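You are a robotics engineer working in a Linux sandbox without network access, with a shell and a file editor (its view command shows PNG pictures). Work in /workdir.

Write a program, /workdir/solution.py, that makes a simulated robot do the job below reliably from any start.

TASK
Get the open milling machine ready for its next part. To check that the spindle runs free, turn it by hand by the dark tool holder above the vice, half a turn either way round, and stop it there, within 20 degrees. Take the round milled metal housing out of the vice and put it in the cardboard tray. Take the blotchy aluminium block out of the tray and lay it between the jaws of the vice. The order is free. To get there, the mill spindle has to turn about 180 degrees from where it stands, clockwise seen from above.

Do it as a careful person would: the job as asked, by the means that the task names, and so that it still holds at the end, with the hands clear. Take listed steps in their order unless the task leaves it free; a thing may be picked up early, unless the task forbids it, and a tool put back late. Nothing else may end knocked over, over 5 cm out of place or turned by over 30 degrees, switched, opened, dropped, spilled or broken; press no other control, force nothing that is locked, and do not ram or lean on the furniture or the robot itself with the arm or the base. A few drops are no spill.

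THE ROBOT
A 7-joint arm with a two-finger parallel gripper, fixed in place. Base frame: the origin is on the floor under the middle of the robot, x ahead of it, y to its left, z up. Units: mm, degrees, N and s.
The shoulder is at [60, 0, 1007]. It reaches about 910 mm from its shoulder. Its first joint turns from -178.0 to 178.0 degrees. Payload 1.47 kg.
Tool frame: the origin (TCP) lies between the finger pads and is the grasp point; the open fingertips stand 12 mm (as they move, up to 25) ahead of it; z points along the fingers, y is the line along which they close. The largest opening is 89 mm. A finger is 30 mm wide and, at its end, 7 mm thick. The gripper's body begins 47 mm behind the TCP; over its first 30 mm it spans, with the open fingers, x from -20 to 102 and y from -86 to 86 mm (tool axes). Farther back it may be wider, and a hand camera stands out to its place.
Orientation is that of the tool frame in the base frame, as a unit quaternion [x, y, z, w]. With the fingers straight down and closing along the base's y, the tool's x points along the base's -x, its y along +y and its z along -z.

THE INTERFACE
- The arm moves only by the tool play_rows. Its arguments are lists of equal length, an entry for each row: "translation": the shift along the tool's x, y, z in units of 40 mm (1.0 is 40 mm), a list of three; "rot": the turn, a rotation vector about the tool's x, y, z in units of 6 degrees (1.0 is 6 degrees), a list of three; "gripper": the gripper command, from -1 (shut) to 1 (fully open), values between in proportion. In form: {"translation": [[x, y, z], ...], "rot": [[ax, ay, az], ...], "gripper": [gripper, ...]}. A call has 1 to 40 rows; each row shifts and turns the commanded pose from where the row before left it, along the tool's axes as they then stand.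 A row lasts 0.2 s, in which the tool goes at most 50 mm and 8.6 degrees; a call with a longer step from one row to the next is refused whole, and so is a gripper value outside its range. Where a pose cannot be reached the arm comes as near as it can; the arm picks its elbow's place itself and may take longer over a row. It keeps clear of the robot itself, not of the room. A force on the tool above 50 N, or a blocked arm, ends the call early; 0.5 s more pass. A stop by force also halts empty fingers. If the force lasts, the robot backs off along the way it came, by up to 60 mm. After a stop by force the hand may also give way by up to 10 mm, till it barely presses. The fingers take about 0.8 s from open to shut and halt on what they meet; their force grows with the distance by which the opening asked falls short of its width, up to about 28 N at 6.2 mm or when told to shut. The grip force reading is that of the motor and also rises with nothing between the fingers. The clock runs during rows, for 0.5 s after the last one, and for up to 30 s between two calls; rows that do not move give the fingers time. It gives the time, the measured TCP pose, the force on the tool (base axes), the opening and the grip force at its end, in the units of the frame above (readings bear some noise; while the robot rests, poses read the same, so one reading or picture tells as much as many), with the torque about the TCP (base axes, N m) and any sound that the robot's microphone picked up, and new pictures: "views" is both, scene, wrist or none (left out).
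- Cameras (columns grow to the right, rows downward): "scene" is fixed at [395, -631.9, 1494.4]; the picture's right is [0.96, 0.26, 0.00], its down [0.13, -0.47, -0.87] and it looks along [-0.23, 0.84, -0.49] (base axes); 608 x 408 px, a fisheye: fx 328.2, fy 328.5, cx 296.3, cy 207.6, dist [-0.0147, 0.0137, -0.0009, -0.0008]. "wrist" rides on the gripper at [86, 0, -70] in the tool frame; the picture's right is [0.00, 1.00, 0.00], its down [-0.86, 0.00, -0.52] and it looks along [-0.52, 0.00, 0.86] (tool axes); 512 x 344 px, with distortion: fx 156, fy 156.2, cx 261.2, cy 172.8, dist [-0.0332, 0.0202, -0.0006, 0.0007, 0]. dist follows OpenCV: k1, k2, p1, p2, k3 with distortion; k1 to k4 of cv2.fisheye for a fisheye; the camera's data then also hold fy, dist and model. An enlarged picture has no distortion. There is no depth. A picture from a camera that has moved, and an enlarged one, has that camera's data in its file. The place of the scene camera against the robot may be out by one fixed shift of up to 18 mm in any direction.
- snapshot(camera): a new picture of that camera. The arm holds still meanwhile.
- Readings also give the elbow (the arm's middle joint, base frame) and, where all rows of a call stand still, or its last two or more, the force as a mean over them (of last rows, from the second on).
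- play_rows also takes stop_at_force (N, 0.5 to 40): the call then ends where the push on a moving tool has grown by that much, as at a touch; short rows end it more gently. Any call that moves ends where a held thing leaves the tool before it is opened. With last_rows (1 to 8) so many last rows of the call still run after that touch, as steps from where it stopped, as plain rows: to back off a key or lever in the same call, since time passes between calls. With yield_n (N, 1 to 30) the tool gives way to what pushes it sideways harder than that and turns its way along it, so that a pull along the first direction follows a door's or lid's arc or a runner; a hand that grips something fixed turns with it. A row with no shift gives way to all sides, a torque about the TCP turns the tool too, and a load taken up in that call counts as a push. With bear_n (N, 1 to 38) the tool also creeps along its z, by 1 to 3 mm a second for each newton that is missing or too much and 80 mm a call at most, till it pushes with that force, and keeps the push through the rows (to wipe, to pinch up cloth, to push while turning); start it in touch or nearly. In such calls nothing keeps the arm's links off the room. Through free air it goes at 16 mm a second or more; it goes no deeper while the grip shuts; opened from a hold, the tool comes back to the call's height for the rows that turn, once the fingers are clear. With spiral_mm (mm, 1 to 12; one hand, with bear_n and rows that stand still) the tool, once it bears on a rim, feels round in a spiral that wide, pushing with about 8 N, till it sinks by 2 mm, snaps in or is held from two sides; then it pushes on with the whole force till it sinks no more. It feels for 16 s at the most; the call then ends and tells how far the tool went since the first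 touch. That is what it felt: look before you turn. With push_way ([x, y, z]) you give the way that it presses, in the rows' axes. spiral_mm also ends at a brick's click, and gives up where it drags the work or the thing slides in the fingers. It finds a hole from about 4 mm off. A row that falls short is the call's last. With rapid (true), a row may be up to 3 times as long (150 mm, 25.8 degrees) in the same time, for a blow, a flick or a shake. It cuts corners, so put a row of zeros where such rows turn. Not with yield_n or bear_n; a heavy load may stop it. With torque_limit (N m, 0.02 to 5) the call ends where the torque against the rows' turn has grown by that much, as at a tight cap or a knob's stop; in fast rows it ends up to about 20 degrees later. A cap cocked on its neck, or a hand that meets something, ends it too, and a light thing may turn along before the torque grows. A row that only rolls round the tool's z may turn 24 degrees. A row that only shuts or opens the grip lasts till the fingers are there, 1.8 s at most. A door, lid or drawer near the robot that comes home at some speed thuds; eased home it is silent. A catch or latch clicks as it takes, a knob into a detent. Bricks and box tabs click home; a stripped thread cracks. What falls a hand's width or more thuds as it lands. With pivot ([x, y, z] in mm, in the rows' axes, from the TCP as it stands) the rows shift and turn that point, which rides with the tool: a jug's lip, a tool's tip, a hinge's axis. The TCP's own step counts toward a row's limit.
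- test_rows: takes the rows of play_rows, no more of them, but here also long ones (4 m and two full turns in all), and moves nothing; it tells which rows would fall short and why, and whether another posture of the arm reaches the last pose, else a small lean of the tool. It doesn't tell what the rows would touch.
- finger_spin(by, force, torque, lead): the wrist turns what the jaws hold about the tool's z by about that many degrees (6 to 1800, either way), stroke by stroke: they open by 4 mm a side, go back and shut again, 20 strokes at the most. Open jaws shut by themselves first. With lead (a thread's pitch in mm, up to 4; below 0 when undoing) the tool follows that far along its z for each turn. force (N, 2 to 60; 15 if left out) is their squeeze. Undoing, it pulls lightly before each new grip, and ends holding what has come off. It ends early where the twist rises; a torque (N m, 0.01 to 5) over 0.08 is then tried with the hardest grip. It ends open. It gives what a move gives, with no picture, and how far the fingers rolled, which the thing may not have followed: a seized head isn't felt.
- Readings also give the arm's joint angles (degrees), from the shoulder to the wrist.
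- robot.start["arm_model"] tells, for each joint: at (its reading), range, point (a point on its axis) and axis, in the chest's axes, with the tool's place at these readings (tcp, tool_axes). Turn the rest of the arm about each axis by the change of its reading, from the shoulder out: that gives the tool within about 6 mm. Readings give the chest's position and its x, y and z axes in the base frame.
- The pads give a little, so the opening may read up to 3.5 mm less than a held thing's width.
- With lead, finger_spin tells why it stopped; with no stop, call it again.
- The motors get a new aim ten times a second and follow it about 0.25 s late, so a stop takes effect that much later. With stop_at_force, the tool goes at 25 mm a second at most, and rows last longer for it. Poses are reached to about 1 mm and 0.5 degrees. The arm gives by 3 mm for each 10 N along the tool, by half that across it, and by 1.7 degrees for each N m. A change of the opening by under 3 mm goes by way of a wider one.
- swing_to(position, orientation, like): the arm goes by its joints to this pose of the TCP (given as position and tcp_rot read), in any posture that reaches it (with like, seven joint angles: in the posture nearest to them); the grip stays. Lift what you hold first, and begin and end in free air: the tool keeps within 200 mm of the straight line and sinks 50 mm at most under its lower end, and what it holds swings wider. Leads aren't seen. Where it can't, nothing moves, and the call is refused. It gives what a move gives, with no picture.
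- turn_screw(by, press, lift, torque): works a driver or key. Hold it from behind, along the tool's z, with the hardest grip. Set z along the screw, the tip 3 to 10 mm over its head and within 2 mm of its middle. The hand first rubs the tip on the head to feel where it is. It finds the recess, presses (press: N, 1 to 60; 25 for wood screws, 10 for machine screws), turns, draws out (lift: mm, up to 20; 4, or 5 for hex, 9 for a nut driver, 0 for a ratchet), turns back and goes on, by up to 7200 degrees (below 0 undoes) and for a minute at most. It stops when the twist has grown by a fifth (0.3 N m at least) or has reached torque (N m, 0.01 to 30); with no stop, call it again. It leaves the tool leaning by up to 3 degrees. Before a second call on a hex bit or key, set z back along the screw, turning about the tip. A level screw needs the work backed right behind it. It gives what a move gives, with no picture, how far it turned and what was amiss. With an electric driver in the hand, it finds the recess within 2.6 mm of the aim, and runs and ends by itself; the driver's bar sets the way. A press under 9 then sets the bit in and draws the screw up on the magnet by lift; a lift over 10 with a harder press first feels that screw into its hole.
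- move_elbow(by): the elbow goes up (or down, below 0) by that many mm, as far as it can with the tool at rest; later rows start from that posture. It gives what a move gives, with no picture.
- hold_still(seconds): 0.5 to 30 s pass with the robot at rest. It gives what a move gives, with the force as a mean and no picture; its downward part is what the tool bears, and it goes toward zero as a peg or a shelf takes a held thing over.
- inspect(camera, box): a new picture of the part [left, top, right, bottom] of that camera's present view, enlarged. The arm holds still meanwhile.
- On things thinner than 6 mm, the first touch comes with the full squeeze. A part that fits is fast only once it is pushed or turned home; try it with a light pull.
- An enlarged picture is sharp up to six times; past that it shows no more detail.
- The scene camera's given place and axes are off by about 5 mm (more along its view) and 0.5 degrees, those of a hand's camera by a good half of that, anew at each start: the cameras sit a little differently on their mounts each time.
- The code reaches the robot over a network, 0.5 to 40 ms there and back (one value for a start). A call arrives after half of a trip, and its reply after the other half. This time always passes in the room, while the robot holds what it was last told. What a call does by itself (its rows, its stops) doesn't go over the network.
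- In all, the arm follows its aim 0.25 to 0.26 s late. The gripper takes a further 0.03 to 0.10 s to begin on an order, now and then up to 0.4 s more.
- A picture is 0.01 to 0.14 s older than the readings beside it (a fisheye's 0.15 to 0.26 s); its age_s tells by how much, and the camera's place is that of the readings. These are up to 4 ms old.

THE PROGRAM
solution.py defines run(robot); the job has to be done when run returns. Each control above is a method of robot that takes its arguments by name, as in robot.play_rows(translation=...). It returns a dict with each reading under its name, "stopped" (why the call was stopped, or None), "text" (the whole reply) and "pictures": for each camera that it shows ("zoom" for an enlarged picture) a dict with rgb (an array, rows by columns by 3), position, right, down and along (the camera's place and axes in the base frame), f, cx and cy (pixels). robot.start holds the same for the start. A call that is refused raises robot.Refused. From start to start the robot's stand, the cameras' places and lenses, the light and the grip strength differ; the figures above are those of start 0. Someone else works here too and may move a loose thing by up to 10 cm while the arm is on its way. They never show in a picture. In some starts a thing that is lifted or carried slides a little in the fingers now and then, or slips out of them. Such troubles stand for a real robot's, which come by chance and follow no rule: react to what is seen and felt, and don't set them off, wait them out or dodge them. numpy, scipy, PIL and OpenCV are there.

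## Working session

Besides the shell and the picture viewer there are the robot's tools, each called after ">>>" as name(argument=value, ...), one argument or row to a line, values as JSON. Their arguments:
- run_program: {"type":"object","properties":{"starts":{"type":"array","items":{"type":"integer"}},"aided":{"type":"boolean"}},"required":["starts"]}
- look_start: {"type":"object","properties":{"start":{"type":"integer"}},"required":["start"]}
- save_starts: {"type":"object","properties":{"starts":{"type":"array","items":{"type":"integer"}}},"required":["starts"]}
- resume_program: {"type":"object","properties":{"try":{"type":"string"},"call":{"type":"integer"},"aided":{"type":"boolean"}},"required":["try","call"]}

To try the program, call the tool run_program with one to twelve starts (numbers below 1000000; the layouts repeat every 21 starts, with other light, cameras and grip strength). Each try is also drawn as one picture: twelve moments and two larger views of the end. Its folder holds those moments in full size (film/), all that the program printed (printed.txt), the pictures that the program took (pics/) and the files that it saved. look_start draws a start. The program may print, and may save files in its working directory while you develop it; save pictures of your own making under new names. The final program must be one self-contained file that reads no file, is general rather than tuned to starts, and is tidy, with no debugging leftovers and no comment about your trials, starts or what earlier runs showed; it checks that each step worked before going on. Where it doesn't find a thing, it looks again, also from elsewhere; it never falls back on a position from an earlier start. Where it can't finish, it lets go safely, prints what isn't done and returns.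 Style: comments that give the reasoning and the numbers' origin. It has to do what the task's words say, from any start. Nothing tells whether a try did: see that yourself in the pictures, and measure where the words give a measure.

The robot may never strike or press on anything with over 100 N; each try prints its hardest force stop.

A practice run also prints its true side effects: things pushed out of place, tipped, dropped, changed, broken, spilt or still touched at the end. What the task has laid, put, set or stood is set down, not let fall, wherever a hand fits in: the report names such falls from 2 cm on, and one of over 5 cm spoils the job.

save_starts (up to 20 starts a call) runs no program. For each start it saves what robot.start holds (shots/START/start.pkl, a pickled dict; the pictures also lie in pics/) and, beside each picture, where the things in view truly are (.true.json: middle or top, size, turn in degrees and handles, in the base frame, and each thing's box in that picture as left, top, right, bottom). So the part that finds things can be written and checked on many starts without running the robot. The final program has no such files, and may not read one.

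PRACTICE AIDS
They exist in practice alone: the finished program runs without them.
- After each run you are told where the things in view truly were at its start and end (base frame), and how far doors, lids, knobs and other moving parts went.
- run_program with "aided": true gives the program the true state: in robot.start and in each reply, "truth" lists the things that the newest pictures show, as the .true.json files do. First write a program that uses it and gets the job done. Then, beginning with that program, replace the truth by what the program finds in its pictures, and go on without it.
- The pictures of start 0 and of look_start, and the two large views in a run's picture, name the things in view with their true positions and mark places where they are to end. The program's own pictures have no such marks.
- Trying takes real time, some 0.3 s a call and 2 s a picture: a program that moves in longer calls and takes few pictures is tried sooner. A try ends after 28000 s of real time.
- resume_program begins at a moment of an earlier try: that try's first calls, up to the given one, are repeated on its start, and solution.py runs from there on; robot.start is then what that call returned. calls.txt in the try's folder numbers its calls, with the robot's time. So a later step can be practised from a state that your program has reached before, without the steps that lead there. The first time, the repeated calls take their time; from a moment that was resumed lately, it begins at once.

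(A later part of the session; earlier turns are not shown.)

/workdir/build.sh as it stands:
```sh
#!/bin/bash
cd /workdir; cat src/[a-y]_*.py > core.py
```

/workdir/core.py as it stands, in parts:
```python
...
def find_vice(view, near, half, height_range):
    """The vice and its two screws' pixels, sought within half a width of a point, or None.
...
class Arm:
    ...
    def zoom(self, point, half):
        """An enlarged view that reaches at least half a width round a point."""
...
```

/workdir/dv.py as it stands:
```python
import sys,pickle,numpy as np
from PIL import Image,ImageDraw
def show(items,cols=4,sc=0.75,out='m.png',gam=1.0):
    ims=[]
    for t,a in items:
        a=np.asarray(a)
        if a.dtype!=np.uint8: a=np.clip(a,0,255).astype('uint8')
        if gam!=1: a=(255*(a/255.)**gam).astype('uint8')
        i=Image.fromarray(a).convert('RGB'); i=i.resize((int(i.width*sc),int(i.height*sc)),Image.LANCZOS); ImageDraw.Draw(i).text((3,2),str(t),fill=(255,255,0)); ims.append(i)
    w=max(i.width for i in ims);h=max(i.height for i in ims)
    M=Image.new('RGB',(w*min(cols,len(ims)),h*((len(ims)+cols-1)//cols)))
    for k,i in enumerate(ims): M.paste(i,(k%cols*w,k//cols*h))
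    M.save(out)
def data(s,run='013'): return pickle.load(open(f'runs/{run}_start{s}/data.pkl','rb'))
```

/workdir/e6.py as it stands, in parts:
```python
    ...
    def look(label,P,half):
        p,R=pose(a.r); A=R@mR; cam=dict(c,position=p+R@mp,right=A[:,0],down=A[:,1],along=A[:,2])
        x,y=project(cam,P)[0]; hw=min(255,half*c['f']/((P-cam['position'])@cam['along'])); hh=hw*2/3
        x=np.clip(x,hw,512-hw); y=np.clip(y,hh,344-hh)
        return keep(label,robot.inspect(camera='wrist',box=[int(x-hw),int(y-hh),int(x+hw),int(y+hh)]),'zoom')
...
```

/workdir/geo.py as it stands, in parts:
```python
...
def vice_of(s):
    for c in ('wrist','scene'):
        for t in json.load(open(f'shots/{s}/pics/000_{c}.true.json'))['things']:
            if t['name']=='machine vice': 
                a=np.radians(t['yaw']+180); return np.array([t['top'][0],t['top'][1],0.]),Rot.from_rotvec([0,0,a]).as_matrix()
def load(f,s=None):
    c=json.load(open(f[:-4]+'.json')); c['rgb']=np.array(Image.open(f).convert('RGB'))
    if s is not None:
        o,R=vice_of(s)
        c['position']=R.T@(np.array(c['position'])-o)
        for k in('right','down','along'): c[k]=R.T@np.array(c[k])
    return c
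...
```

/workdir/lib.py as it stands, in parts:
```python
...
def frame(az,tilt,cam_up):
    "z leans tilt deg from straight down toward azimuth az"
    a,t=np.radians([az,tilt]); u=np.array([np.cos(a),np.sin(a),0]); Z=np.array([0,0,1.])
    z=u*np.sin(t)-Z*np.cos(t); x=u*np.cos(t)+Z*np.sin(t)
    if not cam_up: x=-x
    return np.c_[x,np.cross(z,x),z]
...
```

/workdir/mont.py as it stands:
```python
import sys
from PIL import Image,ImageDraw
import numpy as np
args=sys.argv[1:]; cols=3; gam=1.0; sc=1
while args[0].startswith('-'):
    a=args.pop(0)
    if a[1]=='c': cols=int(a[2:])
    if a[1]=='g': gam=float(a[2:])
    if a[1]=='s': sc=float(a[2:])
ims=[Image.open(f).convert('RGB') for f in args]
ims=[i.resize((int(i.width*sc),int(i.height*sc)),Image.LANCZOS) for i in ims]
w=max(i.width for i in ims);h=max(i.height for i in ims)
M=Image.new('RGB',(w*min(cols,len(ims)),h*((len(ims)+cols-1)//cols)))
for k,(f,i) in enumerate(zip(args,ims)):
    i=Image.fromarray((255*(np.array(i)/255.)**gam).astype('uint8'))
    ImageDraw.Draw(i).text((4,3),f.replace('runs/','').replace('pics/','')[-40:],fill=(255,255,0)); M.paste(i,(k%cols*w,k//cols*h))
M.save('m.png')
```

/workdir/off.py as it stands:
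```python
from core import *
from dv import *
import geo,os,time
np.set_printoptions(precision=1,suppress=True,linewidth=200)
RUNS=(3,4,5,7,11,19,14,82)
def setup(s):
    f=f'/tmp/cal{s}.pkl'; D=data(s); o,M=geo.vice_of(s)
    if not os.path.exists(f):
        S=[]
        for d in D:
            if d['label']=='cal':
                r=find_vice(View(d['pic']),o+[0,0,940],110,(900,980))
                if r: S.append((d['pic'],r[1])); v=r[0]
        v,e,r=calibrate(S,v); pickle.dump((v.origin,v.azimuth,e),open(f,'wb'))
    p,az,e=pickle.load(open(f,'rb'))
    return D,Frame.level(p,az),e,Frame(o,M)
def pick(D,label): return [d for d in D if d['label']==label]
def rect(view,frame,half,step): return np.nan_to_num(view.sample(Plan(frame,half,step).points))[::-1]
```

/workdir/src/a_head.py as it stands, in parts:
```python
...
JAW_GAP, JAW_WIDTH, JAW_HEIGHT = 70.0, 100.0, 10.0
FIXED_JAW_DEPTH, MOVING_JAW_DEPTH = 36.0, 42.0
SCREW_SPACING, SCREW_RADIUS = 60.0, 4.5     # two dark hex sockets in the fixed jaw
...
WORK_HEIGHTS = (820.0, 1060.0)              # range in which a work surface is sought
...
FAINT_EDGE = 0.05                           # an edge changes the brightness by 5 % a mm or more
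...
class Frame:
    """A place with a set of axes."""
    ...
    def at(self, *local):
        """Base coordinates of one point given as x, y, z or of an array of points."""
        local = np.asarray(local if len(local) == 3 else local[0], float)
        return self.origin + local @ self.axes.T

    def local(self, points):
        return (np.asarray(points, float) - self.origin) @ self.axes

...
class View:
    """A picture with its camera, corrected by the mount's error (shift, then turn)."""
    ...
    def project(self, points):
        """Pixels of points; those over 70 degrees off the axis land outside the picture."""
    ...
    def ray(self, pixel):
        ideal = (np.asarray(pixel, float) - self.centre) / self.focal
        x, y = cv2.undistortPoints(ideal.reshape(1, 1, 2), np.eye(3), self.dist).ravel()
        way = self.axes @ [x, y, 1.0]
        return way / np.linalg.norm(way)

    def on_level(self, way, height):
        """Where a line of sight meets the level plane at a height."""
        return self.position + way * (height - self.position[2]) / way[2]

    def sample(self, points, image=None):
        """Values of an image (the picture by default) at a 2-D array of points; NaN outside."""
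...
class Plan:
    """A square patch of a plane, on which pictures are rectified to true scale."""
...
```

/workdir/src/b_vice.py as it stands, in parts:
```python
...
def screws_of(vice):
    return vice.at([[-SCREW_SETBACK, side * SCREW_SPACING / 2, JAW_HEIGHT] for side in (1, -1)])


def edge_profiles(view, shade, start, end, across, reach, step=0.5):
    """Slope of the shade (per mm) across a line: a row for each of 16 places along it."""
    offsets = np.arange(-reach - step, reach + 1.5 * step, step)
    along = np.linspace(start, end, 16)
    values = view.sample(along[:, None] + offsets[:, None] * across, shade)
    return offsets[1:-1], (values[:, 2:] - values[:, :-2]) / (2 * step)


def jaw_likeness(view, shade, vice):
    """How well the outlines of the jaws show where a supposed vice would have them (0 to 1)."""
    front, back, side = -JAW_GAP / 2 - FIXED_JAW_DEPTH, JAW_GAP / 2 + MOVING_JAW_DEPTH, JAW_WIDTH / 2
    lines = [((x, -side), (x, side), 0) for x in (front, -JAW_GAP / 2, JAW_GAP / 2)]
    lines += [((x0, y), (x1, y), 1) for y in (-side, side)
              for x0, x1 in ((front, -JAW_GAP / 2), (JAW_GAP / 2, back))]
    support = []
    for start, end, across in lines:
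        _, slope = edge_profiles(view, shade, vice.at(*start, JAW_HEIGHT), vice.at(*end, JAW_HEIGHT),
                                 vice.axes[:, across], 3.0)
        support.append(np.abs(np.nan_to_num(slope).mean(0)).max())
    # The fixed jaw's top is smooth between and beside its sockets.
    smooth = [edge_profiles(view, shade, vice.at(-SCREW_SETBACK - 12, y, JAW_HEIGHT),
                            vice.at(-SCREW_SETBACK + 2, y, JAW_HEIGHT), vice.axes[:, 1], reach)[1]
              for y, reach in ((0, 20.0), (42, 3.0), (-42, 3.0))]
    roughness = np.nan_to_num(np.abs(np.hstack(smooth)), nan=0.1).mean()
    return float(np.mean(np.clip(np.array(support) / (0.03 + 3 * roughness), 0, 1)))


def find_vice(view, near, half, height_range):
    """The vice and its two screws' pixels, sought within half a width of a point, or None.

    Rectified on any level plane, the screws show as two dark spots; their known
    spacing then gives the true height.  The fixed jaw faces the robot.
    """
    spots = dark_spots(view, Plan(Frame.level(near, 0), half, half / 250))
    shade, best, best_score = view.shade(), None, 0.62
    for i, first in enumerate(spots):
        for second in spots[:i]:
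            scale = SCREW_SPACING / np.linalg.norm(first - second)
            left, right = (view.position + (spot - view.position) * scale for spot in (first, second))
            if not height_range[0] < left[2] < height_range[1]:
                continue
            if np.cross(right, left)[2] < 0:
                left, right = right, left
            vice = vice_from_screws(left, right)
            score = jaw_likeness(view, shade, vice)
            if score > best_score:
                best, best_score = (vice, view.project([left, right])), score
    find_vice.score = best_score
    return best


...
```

View /workdir/runs/014_start0/film.png

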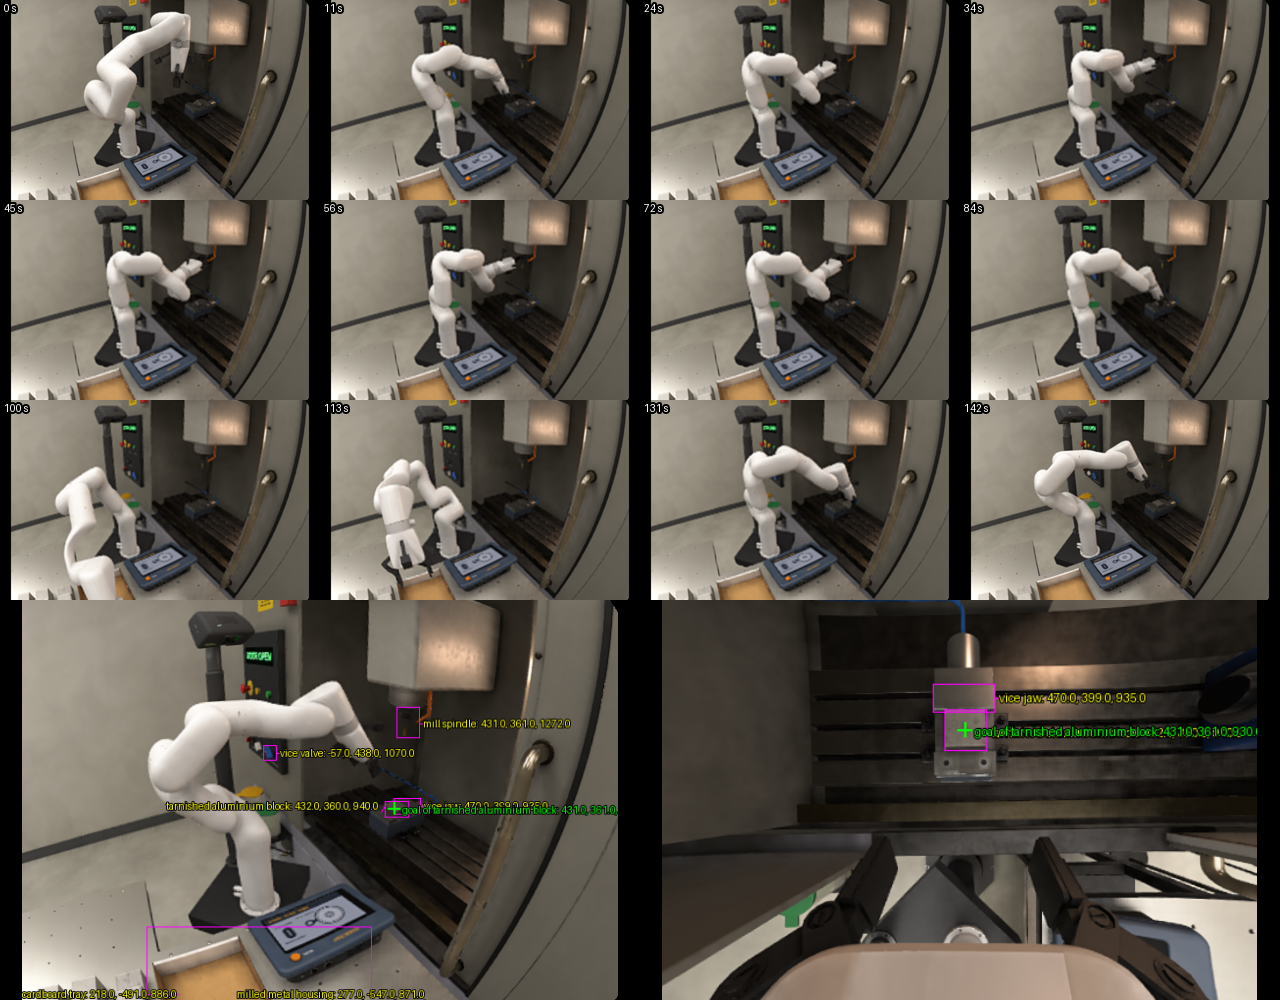

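>>> run_program(
  starts=[5,7,19,82,22,40],
)

```text
start 5: the program ran to its end; ended at 180 s after 130 calls; force stops 0; side effects: none; picture: runs/015_start5/film.png
truly, at the start (base frame, mm): mill spindle middle [467.0, 325.0, 1273.0], turned to 0.0 degrees (shut 0.0, open 360.0); milled metal housing middle [462.0, 320.0, 944.0], turned -135.0 degrees; cardboard tray middle [254.0, -526.0, 886.0], turned -136.0 degrees; tarnished aluminium block middle [233.0, -505.0, 873.0], turned -135.0 degrees; machine vice top [467.0, 325.0, 930.0], turned -135.0 degrees; spindle head middle [560.0, 418.0, 1506.0], slid to 0.0 (shut 0.0, open 250.0)
truly, at the end (base frame, mm): mill spindle middle [467.0, 325.0, 1272.0], turned to 177.9 degrees (shut 0.0, open 360.0); milled metal housing middle [308.0, -583.0, 871.0], turned 142.0 degrees; cardboard tray middle [254.0, -526.0, 886.0], turned -136.0 degrees; tarnished aluminium block middle [468.0, 326.0, 940.0], turned -45.0 degrees; machine vice top [467.0, 325.0, 930.0], turned -135.0 degrees; vice jaw middle [505.0, 364.0, 935.0], slid to -0.0 (shut 0.0, open 19.0); vice valve middle [-21.0, 403.0, 1070.0], turned to 0.0 degrees (shut 0.0, open 90.0); cycle start button middle [-18.0, 407.0, 1290.0], slid to -0.0 (shut 0.0, open 4.0)
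truly, parts that move: mill spindle turns from 0 (shut) to 360 (open) degrees: 0 at the start, 0 to 177.9 on the way, 177.9 at the end; spindle head slides from 0 (shut) to 250 (open) mm: 0 at the start, 0 to 1 on the way, 1 at the end; vice valve turns from 0 (shut) to 90 (open) degrees: 0 at the start, 0 to 0 on the way, 0 at the end; vice jaw slides from 0 (shut) to 19 (open) mm: 0 at the start, 0 to 0 on the way, -0 at the end; console run button slides from 0 (shut) to 2 (open) mm: -0 at the start, -0 to -0 on the way, -0 at the end; cycle start button slides from 0 (shut) to 4 (open) mm: -0 at the start, -0 to -0 on the way, -0 at the end
vice [466.2 326.2 929.3] 45.2 5 0.1
nut [-4.00e-01 -2.00e-01  3.26e+02]
The spindle has turned 179 degrees. 183
found housing [ 1.2 -0.5 21.9] -180 0.9
grasp [-2.6 -0.1 36.2] -11 50 50.7 0.93
Trying again: the part slipped out of the fingers
found housing [ 8.  -1.1 18.6] -177 0.96
grasp [ 3.6 -1.  30.5] -6 50 51.0 0.75
tray [-754. -441.  -67.] 368
tray touch -6.6
tray [-752. -440.  -61.] 361
found housing [-755.5 -535.9  -48.1] 97 0.99
tray [-754. -440.  -66.] 369
found block [-753.9 -419.   -46.9] 0 0.97
grasp [-753.2 -415.5  -37.7] -90 64 63.6 0.96
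Trying again: the part slipped out of the fingers
tray [-753. -440.  -61.] 361
found block [-756.3 -423.2  -46.6] 4 0.97
grasp [-757.7 -421.1  -30.9] -86 64 63.5 0.96
in hand None 0.76
in hand None 0.71
in hand None 0.78
vice touch 5.9 0.2 2.9
found block [ 0.8 -1.2 20.2] 90 0.93
done 180.1

start 7: the program crashed; ended at 123 s after 88 calls; force stops 0; side effects: none; picture: runs/015_start7/film.png
truly, at the start (base frame, mm): mill spindle middle [502.0, 290.0, 1273.0], turned to 0.0 degrees (shut 0.0, open 360.0); milled metal housing middle [497.0, 285.0, 944.0], turned -135.0 degrees; cardboard tray middle [289.0, -561.0, 886.0], turned -136.0 degrees; tarnished aluminium block middle [268.0, -540.0, 873.0], turned -135.0 degrees; machine vice top [502.0, 290.0, 930.0], turned -135.0 degrees; screen console middle [362.0, -237.0, 902.0], turned -135.0 degrees; console run button middle [346.0, -361.0, 940.0], slid to -0.0 (shut 0.0, open 2.0); braided console lead middle [213.0, -222.0, 845.0]
truly, at the end (base frame, mm): mill spindle middle [502.0, 290.0, 1272.0], turned to 179.6 degrees (shut 0.0, open 360.0); milled metal housing middle [473.0, 53.0, 814.0], turned 162.0 degrees; cardboard tray middle [289.0, -561.0, 886.0], turned -136.0 degrees; tarnished aluminium block middle [268.0, -540.0, 873.0], turned -135.0 degrees; machine vice top [502.0, 290.0, 930.0], turned -135.0 degrees; vice jaw middle [541.0, 329.0, 935.0], slid to 0.0 (shut 0.0, open 19.0); screen console middle [362.0, -237.0, 902.0], turned -135.0 degrees; console run button middle [346.0, -361.0, 940.0], slid to -0.0 (shut 0.0, open 2.0)
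truly, parts that move: mill spindle turns from 0 (shut) to 360 (open) degrees: 0 at the start, 0 to 179.6 on the way, 179.6 at the end; console run button slides from 0 (shut) to 2 (open) mm: -0 at the start, -0 to -0 on the way, -0 at the end; vice jaw slides from 0 (shut) to 19 (open) mm: 0 at the start, 0 to 0 on the way, 0 at the end; vice valve turns from 0 (shut) to 90 (open) degrees: 0 at the start, 0 to 0 on the way, 0 at the end; cycle start button slides from 0 (shut) to 4 (open) mm: -0 at the start, -0 to -0 on the way, -0 at the end; spindle head slides from 0 (shut) to 250 (open) mm: 0 at the start, 0 to 0.9 on the way, 0.9 at the end
vice [501.9 290.3 929.3] 45.1 5 0.22
nut [ 3.800e+00 -1.000e-01  3.232e+02]
The spindle has turned 180 degrees. 181
found housing [ 0.8 -0.3 22.1] -180 0.94
grasp [-3.7 -0.5 38.3] -10 50 50.7 0.93
Trying again: the part slipped out of the fingers
Traceback (most recent call last):
  File "solution.py", line 1130, in run
    job.swap_parts()
    ~~~~~~~~~~~~~~^^
  File "solution.py", line 1119, in swap_parts
    self.transfer(HOUSING, self.vice.origin, self.put_in_tray, self.lies_in_tray)
    ~~~~~~~~~~~~~^^^^^^^^^^^^^^^^^^^^^^^^^^^^^^^^^^^^^^^^^^^^^^^^^^^^^^^^^^^^^^^^
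  File "solution.py", line 1103, in transfer
    frame = self.search(part, point)
  File "solution.py", line 968, in search
    raise Trouble(f"the {part.name} was not found")
<run_path>.Trouble: the housing was not found

start 19: the program crashed; ended at 51 s after 41 calls; force stops 1, the hardest at 50 N; side effects: console is still touched; picture: runs/015_start19/film.png
truly, at the start (base frame, mm): milled metal housing middle [250.0, 603.0, 944.0], turned -90.0 degrees; cardboard tray middle [701.0, -143.0, 886.0], turned -91.0 degrees; tarnished aluminium block middle [671.0, -142.0, 873.0], turned -90.0 degrees; machine vice top [250.0, 610.0, 930.0], turned -90.0 degrees; braided console lead middle [408.0, 44.0, 845.0]; console run button middle [600.0, 40.0, 940.0], slid to -0.0 (shut 0.0, open 2.0); screen console middle [524.0, 139.0, 902.0], turned -90.0 degrees
truly, at the end (base frame, mm): milled metal housing middle [250.0, 603.0, 944.0], turned -90.0 degrees; cardboard tray middle [701.0, -143.0, 886.0], turned -91.0 degrees; tarnished aluminium block middle [671.0, -142.0, 873.0], turned -90.0 degrees; machine vice top [250.0, 610.0, 930.0], turned -90.0 degrees; screen console middle [526.0, 151.0, 902.0], turned -90.0 degrees; console run button middle [603.0, 53.0, 940.0], slid to -0.0 (shut 0.0, open 2.0); aluminium block middle [553.0, -309.0, 908.0], turned -90.0 degrees; aluminium block middle [553.0, -309.0, 889.0], turned -90.0 degrees; aluminium block middle [496.0, -309.0, 889.0], turned -90.0 degrees; aluminium block middle [610.0, -309.0, 908.0], turned -90.0 degrees; aluminium block middle [496.0, -309.0, 870.0], turned -90.0 degrees; aluminium block middle [667.0, -310.0, 908.0], turned -90.0 degrees; aluminium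 block middle [724.0, -310.0, 908.0], turned -90.0 degrees
truly, parts that move: console run button slides from 0 (shut) to 2 (open) mm: -0 at the start, -0 to -0 on the way, -0 at the end
vice [594.5 125.1 916.1] 11.2 5 2.21
Trying again: the sightings of the vice do not agree
vice [592.2 128.4 914.3] 13.6 4 1.74
Trying again: the sightings of the vice do not agree
Traceback (most recent call last):
  File "solution.py", line 1128, in run
    attempt(job.find_bearings, 3)
    ~~~~~~~^^^^^^^^^^^^^^^^^^^^^^
  File "solution.py", line 694, in attempt
    return step()
  File "solution.py", line 777, in find_bearings
    self.measure_vice()
    ~~~~~~~~~~~~~~~~~^^
  File "solution.py", line 766, in measure_vice
    arm.move(Frame(self.vice.at(place), pointing(self.vice.azimuth + azimuth, lean)))
    ~~~~~~~~^^^^^^^^^^^^^^^^^^^^^^^^^^^^^^^^^^^^^^^^^^^^^^^^^^^^^^^^^^^^^^^^^^^^^^^^^
  File "solution.py", line 652, in move
    raise Trouble(f"a move was stopped: {stopped}")
<run_path>.Trouble: a move was stopped: stopped in row 5: the force on the tool passed its limit at 50 N (the readings are from after the stop); the commanded pose is now the measured one

start 82: the program crashed; ended at 40 s after 35 calls; force stops 0; side effects: none; picture: runs/015_start82/film.png
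truly, at the start (base frame, mm): mill spindle middle [250.0, 610.0, 1273.0], turned to 0.0 degrees (shut 0.0, open 360.0); milled metal housing middle [250.0, 603.0, 944.0], turned -90.0 degrees; cardboard tray middle [701.0, -143.0, 886.0], turned -91.0 degrees; tarnished aluminium block middle [671.0, -142.0, 873.0], turned -90.0 degrees; machine vice top [250.0, 610.0, 930.0], turned -90.0 degrees; console run button middle [600.0, 40.0, 940.0], slid to -0.0 (shut 0.0, open 2.0); screen console middle [524.0, 139.0, 902.0], turned -90.0 degrees; braided console lead middle [408.0, 44.0, 845.0]
truly, at the end (base frame, mm): mill spindle middle [250.0, 610.0, 1273.0], turned to 0.0 degrees (shut 0.0, open 360.0); milled metal housing middle [250.0, 603.0, 944.0], turned -90.0 degrees; cardboard tray middle [701.0, -143.0, 886.0], turned -91.0 degrees; tarnished aluminium block middle [671.0, -142.0, 873.0], turned -90.0 degrees; machine vice top [250.0, 610.0, 930.0], turned -90.0 degrees; console run button middle [600.0, 40.0, 940.0], slid to -0.0 (shut 0.0, open 2.0); screen console middle [524.0, 139.0, 902.0], turned -90.0 degrees; braided console lead middle [408.0, 44.0, 845.0]
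truly, parts that move: mill spindle turns from 0 (shut) to 360 (open) degrees: 0 at the start, 0 to 0 on the way, 0 at the end; console run button slides from 0 (shut) to 2 (open) mm: -0 at the start, -0 to -0 on the way, -0 at the end
vice [511.8 119.9 857.4] 73.1 3 19.51
Trying again: the sightings of the vice do not agree
Trying again: the vice was not confirmed from nearer by
vice [517.1 106.9 889.6] 76.9 3 18.0
Traceback (most recent call last):
  File "solution.py", line 1128, in run
    attempt(job.find_bearings, 3)
    ~~~~~~~^^^^^^^^^^^^^^^^^^^^^^
  File "solution.py", line 694, in attempt
    return step()
  File "solution.py", line 777, in find_bearings
    self.measure_vice()
    ~~~~~~~~~~~~~~~~~^^
  File "solution.py", line 772, in measure_vice
    raise Trouble("the sightings of the vice do not agree")
<run_path>.Trouble: the sightings of the vice do not agree

start 22: the program ran to its end; ended at 144 s after 100 calls; force stops 0; side effects: none; picture: runs/015_start22/film.png
truly, at the start (base frame, mm): mill spindle middle [502.0, 290.0, 1273.0], turned to 0.0 degrees (shut 0.0, open 360.0); milled metal housing middle [497.0, 285.0, 944.0], turned -135.0 degrees; cardboard tray middle [289.0, -561.0, 886.0], turned -136.0 degrees; tarnished aluminium block middle [268.0, -540.0, 873.0], turned -135.0 degrees; machine vice top [502.0, 290.0, 930.0], turned -135.0 degrees; screen console middle [362.0, -237.0, 902.0], turned -135.0 degrees; console run button middle [346.0, -361.0, 940.0], slid to -0.0 (shut 0.0, open 2.0); braided console lead middle [213.0, -222.0, 845.0]
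truly, at the end (base frame, mm): mill spindle middle [502.0, 290.0, 1272.0], turned to 162.4 degrees (shut 0.0, open 360.0); milled metal housing middle [344.0, -621.0, 871.0], turned 146.0 degrees; cardboard tray middle [289.0, -561.0, 886.0], turned -136.0 degrees; tarnished aluminium block middle [502.0, 289.0, 940.0], turned -45.0 degrees; machine vice top [502.0, 290.0, 930.0], turned -135.0 degrees; vice jaw middle [541.0, 329.0, 935.0], slid to 0.0 (shut 0.0, open 19.0); vice valve middle [14.0, 368.0, 1070.0], turned to 0.0 degrees (shut 0.0, open 90.0); cycle start button middle [18.0, 371.0, 1290.0], slid to -0.0 (shut 0.0, open 4.0)
truly, parts that move: mill spindle turns from 0 (shut) to 360 (open) degrees: 0 at the start, -16.7 to 162.4 on the way, 162.4 at the end; console run button slides from 0 (shut) to 2 (open) mm: -0 at the start, -0 to -0 on the way, -0 at the end; vice jaw slides from 0 (shut) to 19 (open) mm: 0 at the start, 0 to 0 on the way, 0 at the end; vice valve turns from 0 (shut) to 90 (open) degrees: 0 at the start, 0 to 0 on the way, 0 at the end; spindle head slides from 0 (shut) to 250 (open) mm: 0 at the start, 0 to 0.9 on the way, 0.9 at the end; cycle start button slides from 0 (shut) to 4 (open) mm: -0 at the start, -0 to -0 on the way, -0 at the end
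vice [501.5 289.8 929.1] 44.8 5 0.11
nut [  1.5  -0.5 325.1]
The spindle has turned 180 degrees. 190
found housing [ 1.1  0.  22. ] -180 0.9
grasp [-1.5  1.6 36.9] -10 50 50.5 0.96
tray [-751. -481.  -66.] 299
tray touch -0.2
tray [-750. -451.  -61.] 366
found housing [-752.6 -543.2  -47.5] 101 1.0
tray [-750. -445.  -61.] 364
found block [-751.  -424.4  -47.6] 0 0.97
grasp [-750.6 -422.2  -32.4] -90 64 63.8 0.93
in hand [-0.2  0.9  0.4] 0.87
vice touch 1.7 -0.1 3.1
found block [-1.1 -0.3 21. ] 90 0.94
done 143.8

start 40: the program ran to its end; ended at 145 s after 98 calls; force stops 0; side effects: none; picture: runs/015_start40/film.png
truly, at the start (base frame, mm): mill spindle middle [250.0, 610.0, 1273.0], turned to 0.0 degrees (shut 0.0, open 360.0); milled metal housing middle [250.0, 603.0, 944.0], turned -90.0 degrees; cardboard tray middle [701.0, -143.0, 886.0], turned -91.0 degrees; tarnished aluminium block middle [671.0, -143.0, 873.0], turned -90.0 degrees; machine vice top [250.0, 610.0, 930.0], turned -90.0 degrees
truly, at the end (base frame, mm): mill spindle middle [250.0, 610.0, 1272.0], turned to 179.1 degrees (shut 0.0, open 360.0); milled metal housing middle [781.0, -146.0, 871.0], turned -161.0 degrees; cardboard tray middle [701.0, -143.0, 886.0], turned -91.0 degrees; tarnished aluminium block middle [249.0, 610.0, 940.0], turned 0.0 degrees; machine vice top [250.0, 610.0, 930.0], turned -90.0 degrees; vice valve middle [-150.0, 320.0, 1070.0], turned to 0.0 degrees (shut 0.0, open 90.0); cycle start button middle [-150.0, 325.0, 1290.0], slid to -0.0 (shut 0.0, open 4.0); vice jaw middle [250.0, 665.0, 935.0], slid to 0.0 (shut 0.0, open 19.0); program dial middle [-260.0, 319.0, 1165.0], turned to 0.0 degrees (shut 0.0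, open 90.0); work light switch middle [-260.0, 318.0, 1060.0], turned to 0.0 degrees (shut 0.0, open 90.0); coolant reservoir lid middle [-150.0, 287.0, 826.0], turned to -0.0 degrees (shut 0.0, open 92.0)
truly, parts that move: mill spindle turns from 0 (shut) to 360 (open) degrees: 0 at the start, 0 to 179.1 on the way, 179.1 at the end; console run button slides from 0 (shut) to 2 (open) mm: -0 at the start, -0 to -0 on the way, -0 at the end; vice valve turns from 0 (shut) to 90 (open) degrees: 0 at the start, 0 to 0 on the way, 0 at the end; cycle start button slides from 0 (shut) to 4 (open) mm: -0 at the start, -0 to -0 on the way, -0 at the end; vice jaw slides from 0 (shut) to 19 (open) mm: 0 at the start, 0 to 0 on the way, 0 at the end; program dial turns from 0 (shut) to 90 (open) degrees: 0 at the start, 0 to 0 on the way, 0 at the end; work light switch turns from 0 (shut) to 90 (open) degrees: 0 at the start, 0 to 0 on the way, 0 at the end; coolant reservoir lid turns from 0 (shut) to 92 (open) degrees: -0 at the start, -0 to -0 on the way, -0 at the end
vice [250.6 610.5 929.2] 90.1 5 0.14
nut [-7.000e-01 -3.000e-01  3.263e+02]
The spindle has turned 180 degrees. 181
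found housing [ 1.  -0.7 21.5] -180 0.94
grasp [-1.1 -0.3 36.1] -21 50 51.1 0.91
tray [-754. -433.  -64.] 366
tray touch -1.5
tray [-754. -440.  -66.] 368
found housing [-754.8 -537.5  -49.8] -251 0.98
tray [-754. -440.  -65.] 369
found block [-754.2 -420.2  -48.7] 0 0.97
grasp [-755.2 -416.4  -38.5] -90 64 63.6 0.96
in hand [ 0.1 -1.6  1.4] 0.85
vice touch 1.1 0.1 2.5
found block [-0.5  0.2 19.5] -90 0.93
done 145.4
```

```bash
cd /workdir && sed -n '56,90p' runs/015_start7/calls.txt | cut -c1-200; ls runs/015_start7/pics | tail -30 | grep png | tr '\n' ' '; sed -n '16,28p' runs/015_start22/calls.txt | cut -c1-220; python3 mont.py -c4 -s0.7 -g0.8 $(ls runs/015_start7/pics/*.png | tail -12)
```

```text
56 76.4 s play_rows
57 78.2 s swing_to
58 80.3 s play_rows
59 80.3 s inspect
60 82.1 s play_rows
61 82.1 s inspect
62 83.2 s play_rows
63 84.6 s play_rows
64 86.1 s play_rows
65 87.5 s play_rows
66 88.2 s play_rows
67 90.6 s play_rows
68 91.7 s hold_still
69 92.5 s play_rows
70 94.4 s play_rows
71 95.5 s play_rows
72 95.6 s inspect
73 96.0 s inspect
74 100.6 s play_rows
75 100.6 s inspect
76 101.0 s inspect
77 105.9 s play_rows
78 106.0 s inspect
79 106.4 s inspect
80 111.3 s play_rows
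81 111.3 s inspect
82 111.8 s inspect
83 117.1 s play_rows
84 117.1 s inspect
85 117.6 s inspect
86 122.7 s play_rows
87 122.7 s inspect
88 123.1 s inspect
066_zoom.png 072_zoom.png 075_zoom.png 088_zoom.png 089_zoom.png 092_zoom.png 093_zoom.png 096_zoom.png 097_zoom.png 099_zoom.png 100_zoom.png 103_zoom.png 104_zoom.png 107_zoom.png 108_zoom.png 16 23.9 s play_rows
17 23.9 s inspect
18 25.2 s play_rows
19 26.1 s play_rows
20 26.1 s inspect
21 27.7 s play_rows
22 27.7 s inspect
23 29.7 s play_rows
24 29.7 s inspect
25 31.1 s play_rows
26 33.2 s play_rows
27 34.5 s play_rows
28 36.6 s play_rows
```

View /workdir/m.png

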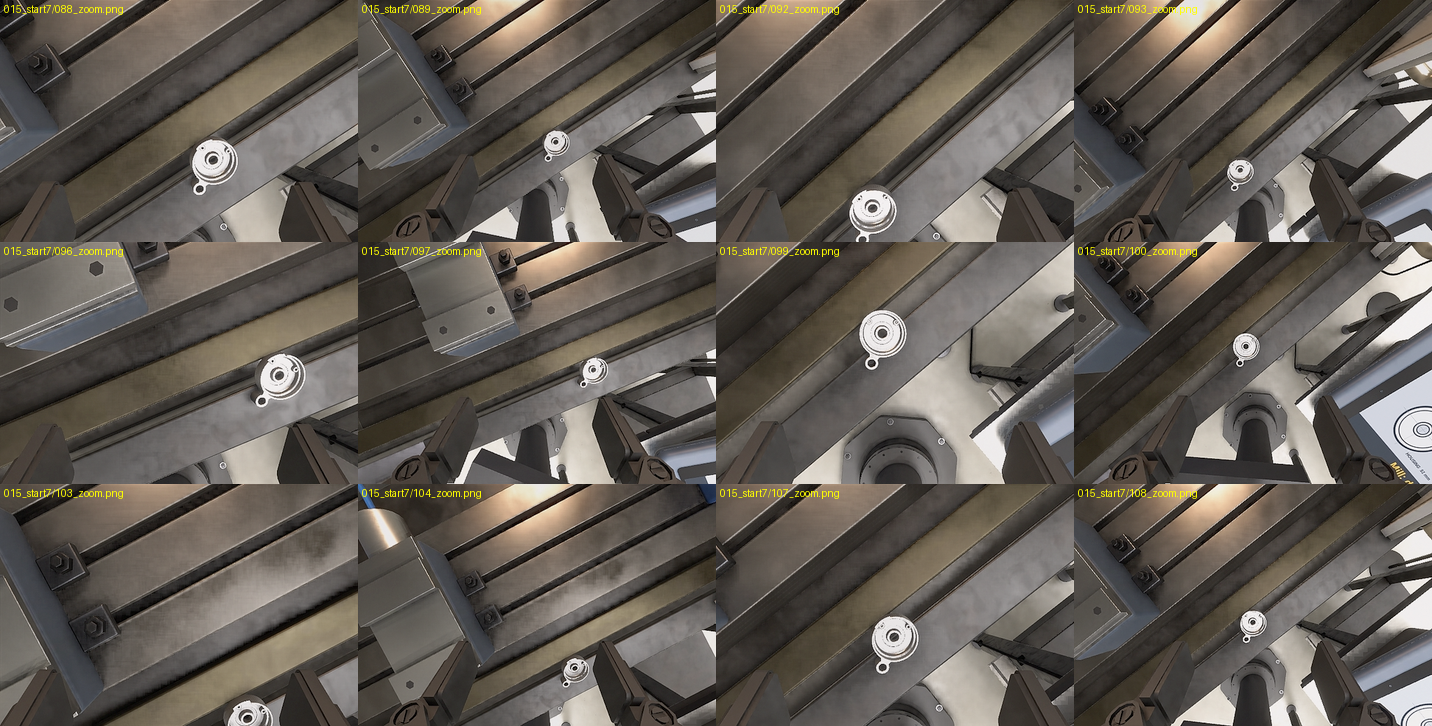

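```bash
cd /workdir && cat > t15.py <<'EOF'
from off import *
D,v,e,T=setup(19); it=[]
C=pick(D,'carry')
for i,z in ((0,865),(0,806),(1,806),(1,860),(2,860),(6,865)):
    P=Plan(Frame(T.at(-250,-250,z),T.axes),380,1.5)
    im=(255*(np.nan_to_num(View(C[i]['pic'],e).sample(P.points))/255)**0.55).astype('uint8').copy()
    for u in range(-600,101,100):
        for w in range(-600,101,100):
            c=(int((u+250)/1.5+P.middle),int((w+250)/1.5+P.middle)); cv2.circle(im,c,2 if (u,w)!=(0,0) else 5,(255,0,255),-1)
    it.append((f'{i} z{z} cam {T.local(View(C[i]["pic"]).position).round()}',im[::-1]))
show(it,cols=3,sc=1)
EOF
python3 t15.py
```

```text
(no output)
```

View /workdir/m.png

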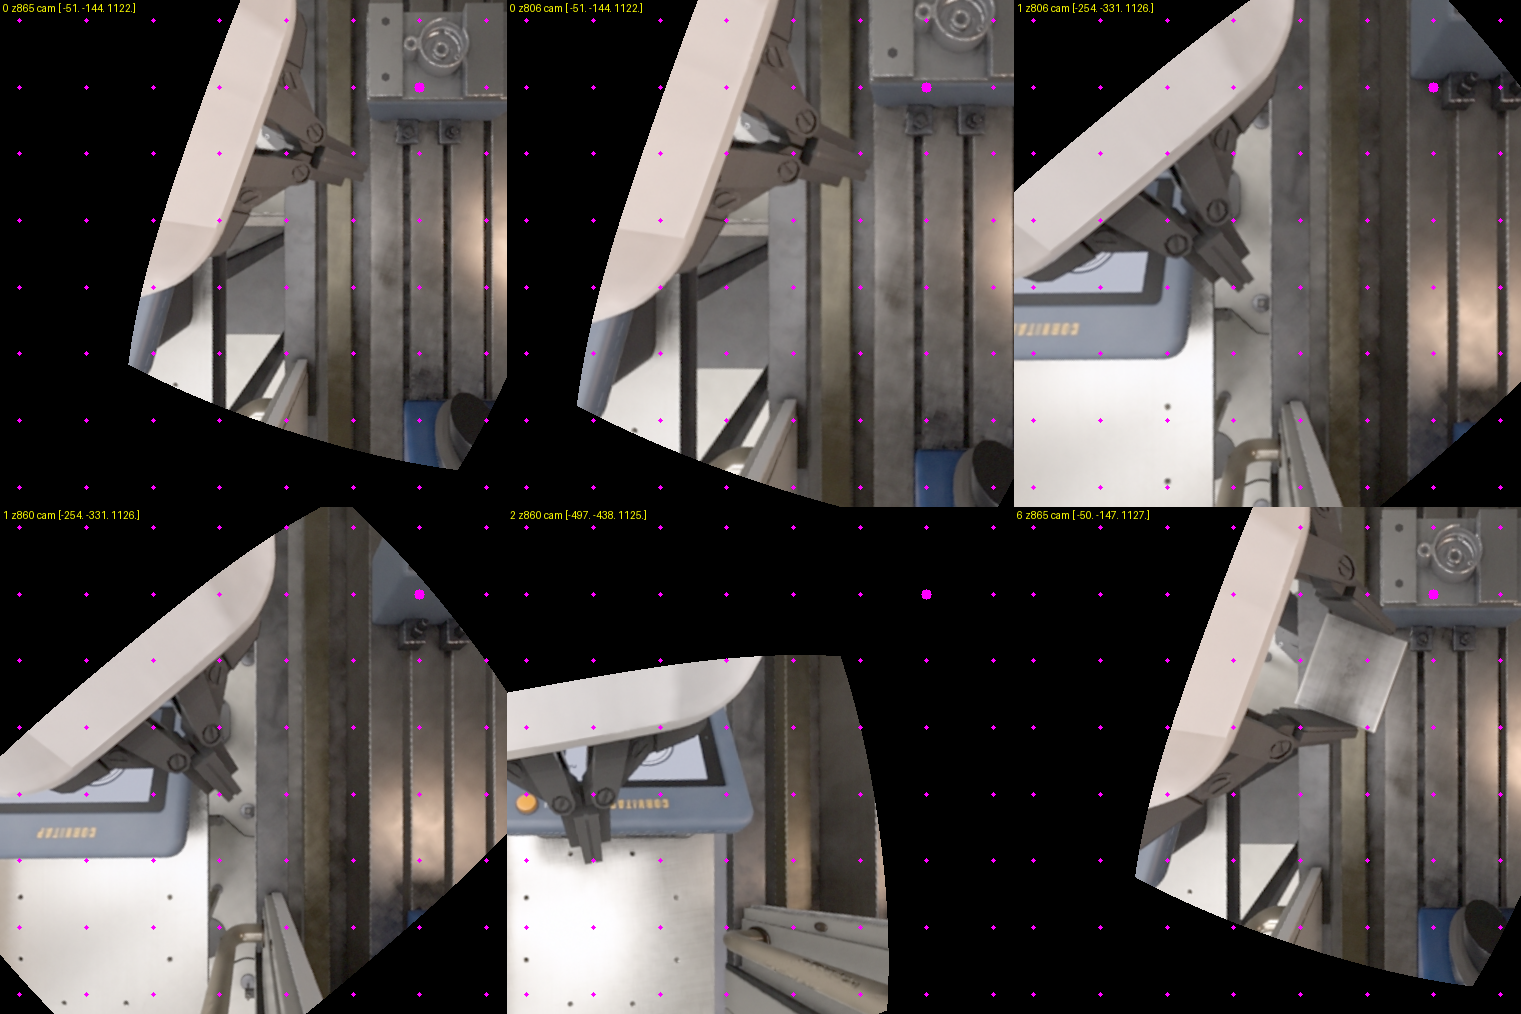

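```bash
cd /workdir && cat > t16.py <<'EOF'
from off import *
import glob
it=[]
for s in (19,82):
  for f in sorted(glob.glob(f'runs/015_start{s}/pics/*zoom.png'))[:6]:
    c=geo.load(f); V=View(c); n=V.on_level(V.ray((256,172)),940)
    r=find_vice(V,n,200,WORK_HEIGHTS); im=c['rgb'].copy()
    if r:
        for p in r[1]: cv2.circle(im,(int(p[0]),int(p[1])),8,(255,0,0))
        for x0,x1 in ((-71,-35),(35,77)):
            cv2.polylines(im,[V.project(r[0].at([[x0,-50,10],[x1,-50,10],[x1,50,10],[x0,50,10]])).astype(np.int32)],True,(0,255,0))
    it.append((f'{s} {f[-12:-9]} {find_vice.score:.2f}',im))
show(it,cols=4,sc=0.75)
EOF
python3 t16.py
```

```text
(no output)
```

View /workdir/m.png

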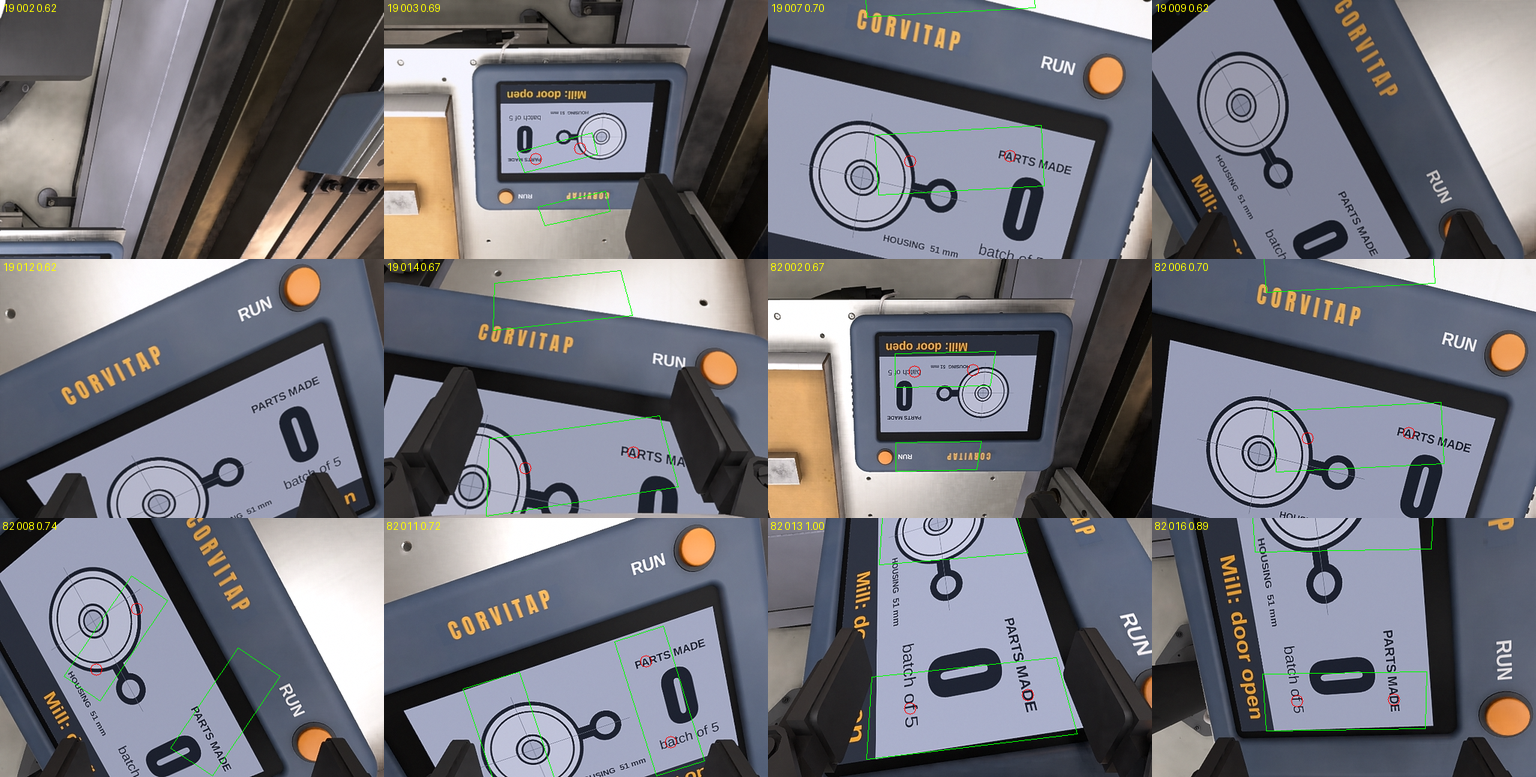

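```bash
cd /workdir && python3 - <<'EOF'
p='/workdir/src/b_vice.py'; s=open(p).read()
a=s.index('def edge_profiles'); b=s.index('def find_vice')
s=s[:a]+'''def jaw_likeness(view, shade, vice):
    """How much a supposed vice looks like one, from 0 to 1."""
    # The fixed jaw's top is plain but for two solid dark sockets; lettering has no such look.
    plan = Plan(Frame(screws_of(vice).mean(0), vice.axes), 45, 1.0)
    values = view.sample(plan.points, shade)
    x, y, _ = np.moveaxis(plan.frame.local(plan.points), -1, 0)
    from_socket = np.hypot(x, np.abs(y) - SCREW_SPACING / 2) / SCREW_RADIUS
    top = (x > -14) & (x < 6) & (from_socket > 2)       # a part in the vice may overlap the rest
    roughness = np.percentile(np.hypot(*np.gradient(values))[top], 90)
    contrast = (np.percentile(values[(from_socket > 1.5) & (from_socket < 2)], 10)
                - np.percentile(values[from_socket < 0.5], 90))
    jaw_likeness.dbg = roughness, contrast
    if not contrast > 6 * roughness:
        return 0.0

    # Both jaws' outlines show within 3 mm of where they belong.
    gap, side = JAW_GAP / 2, JAW_WIDTH / 2
    front, back = -gap - FIXED_JAW_DEPTH, gap + MOVING_JAW_DEPTH
    lines = [((x, -side), (x, side), 0) for x in (front, -gap, gap)]
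    lines += [((x0, y), (x1, y), 1) for y in (-side, side) for x0, x1 in ((front, -gap), (gap, back))]
    offsets, support = np.arange(-3.5, 3.6, 0.5), []
    for start, end, across in lines:
        line = np.linspace(vice.at(*start, JAW_HEIGHT), vice.at(*end, JAW_HEIGHT), 16)
        profiles = view.sample(line[:, None] + offsets[:, None] * vice.axes[:, across], shade)
        support.append(np.abs(np.median(np.nan_to_num(np.gradient(profiles, offsets, axis=1)), 0)).max())
    return float(np.mean(np.clip(np.array(support) / FAINT_EDGE, 0, 1)))


'''+s[b:]
s=s.replace("view.project([left, right])), score","view.project([left, right])), score\n                find_vice.dbg = jaw_likeness.dbg")
s=s.replace("None, 0.62","None, 0.3")
open(p,'w').write(s)
EOF
./build.sh; cat > t16.py <<'EOF'
from off import *
import glob
def one(V,n,h,hr):
    find_vice.dbg=(0,0); r=find_vice(V,n,h,hr); return r,'%.2f(%.3f,%.2f)'%(find_vice.score,*find_vice.dbg)
for s in (19,82):
  out=[]
  for f in sorted(glob.glob(f'runs/015_start{s}/pics/*zoom.png')):
    V=View(geo.load(f)); n=V.on_level(V.ray((256,172)),940)
    r,t=one(V,n,200,WORK_HEIGHTS)
    if r: out.append(f[-12:-9]+':'+t)
  print('neg',s,out)
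for s in RUNS:
    D=data(s); o,M=geo.vice_of(s); out=[]
    for d in D:
        if d['label'] in('far','cal'):
            r,t=one(View(d['pic']),o+[0,0,940],200 if d['label']=='far' else 110,WORK_HEIGHTS); out.append(t+('' if r and np.linalg.norm(r[0].origin-o-[0,0,930])<15 else 'X'))
        elif d['label'] in ('carry','block','housing in tray'):
            V=View(d['pic']); r,t=one(V,V.on_level(V.ray((256,172)),940),200,WORK_HEIGHTS)
            if r and np.linalg.norm(r[0].origin-o-[0,0,930])>15: out.append('FALSE'+t)
    print(s,*out)
EOF
python3 t16.py
```

```text
neg 19 []
neg 82 []
3 1.00(0.017,0.38) 1.00(0.043,0.40) 0.86(0.061,0.53) 0.30(0.000,0.00)X 0.30(0.000,0.00)X 0.71(0.057,0.47) FALSE0.32(0.022,0.33) FALSE0.33(0.023,0.30)
4 1.00(0.030,0.19) 0.30(0.000,0.00)X 0.30(0.000,0.00)X 0.30(0.000,0.00)X 0.30(0.000,0.00)X 0.30(0.000,0.00)X FALSE0.33(0.020,0.39) FALSE0.37(0.021,0.52)
5 1.00(0.023,0.50) 0.86(0.030,0.60) 0.86(0.031,0.59) 0.86(0.031,0.56) 0.30(0.000,0.00)X 0.71(0.052,0.53) FALSE0.33(0.016,0.17)
7 1.00(0.019,0.31) 1.00(0.039,0.40) 0.86(0.055,0.51) 0.30(0.000,0.00)X 0.30(0.000,0.00)X 0.71(0.050,0.51) FALSE0.34(0.022,0.26) FALSE0.33(0.019,0.39)
11 1.00(0.015,0.38) 1.00(0.032,0.44) 0.30(0.000,0.00)X 0.30(0.000,0.00)X 0.30(0.000,0.00)X 0.71(0.047,0.48) FALSE0.32(0.023,0.24) FALSE0.32(0.021,0.20)
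19 0.30(0.000,0.00)X 0.86(0.050,0.36) 0.86(0.072,0.45) 0.30(0.000,0.00)X 0.30(0.000,0.00)X 0.71(0.073,0.52) FALSE0.35(0.019,0.23)
14 1.00(0.015,0.42) 1.00(0.031,0.49) 0.86(0.055,0.46) 0.30(0.000,0.00)X 0.30(0.000,0.00)X 0.71(0.049,0.46) FALSE0.30(0.019,0.22) FALSE0.33(0.019,0.18)
82 0.30(0.000,0.00)X 0.86(0.039,0.39) 0.86(0.067,0.45) 0.30(0.000,0.00)X 1.00(0.062,0.50) 0.30(0.000,0.00)X FALSE0.32(0.022,0.23) FALSE0.36(0.022,0.27)
```

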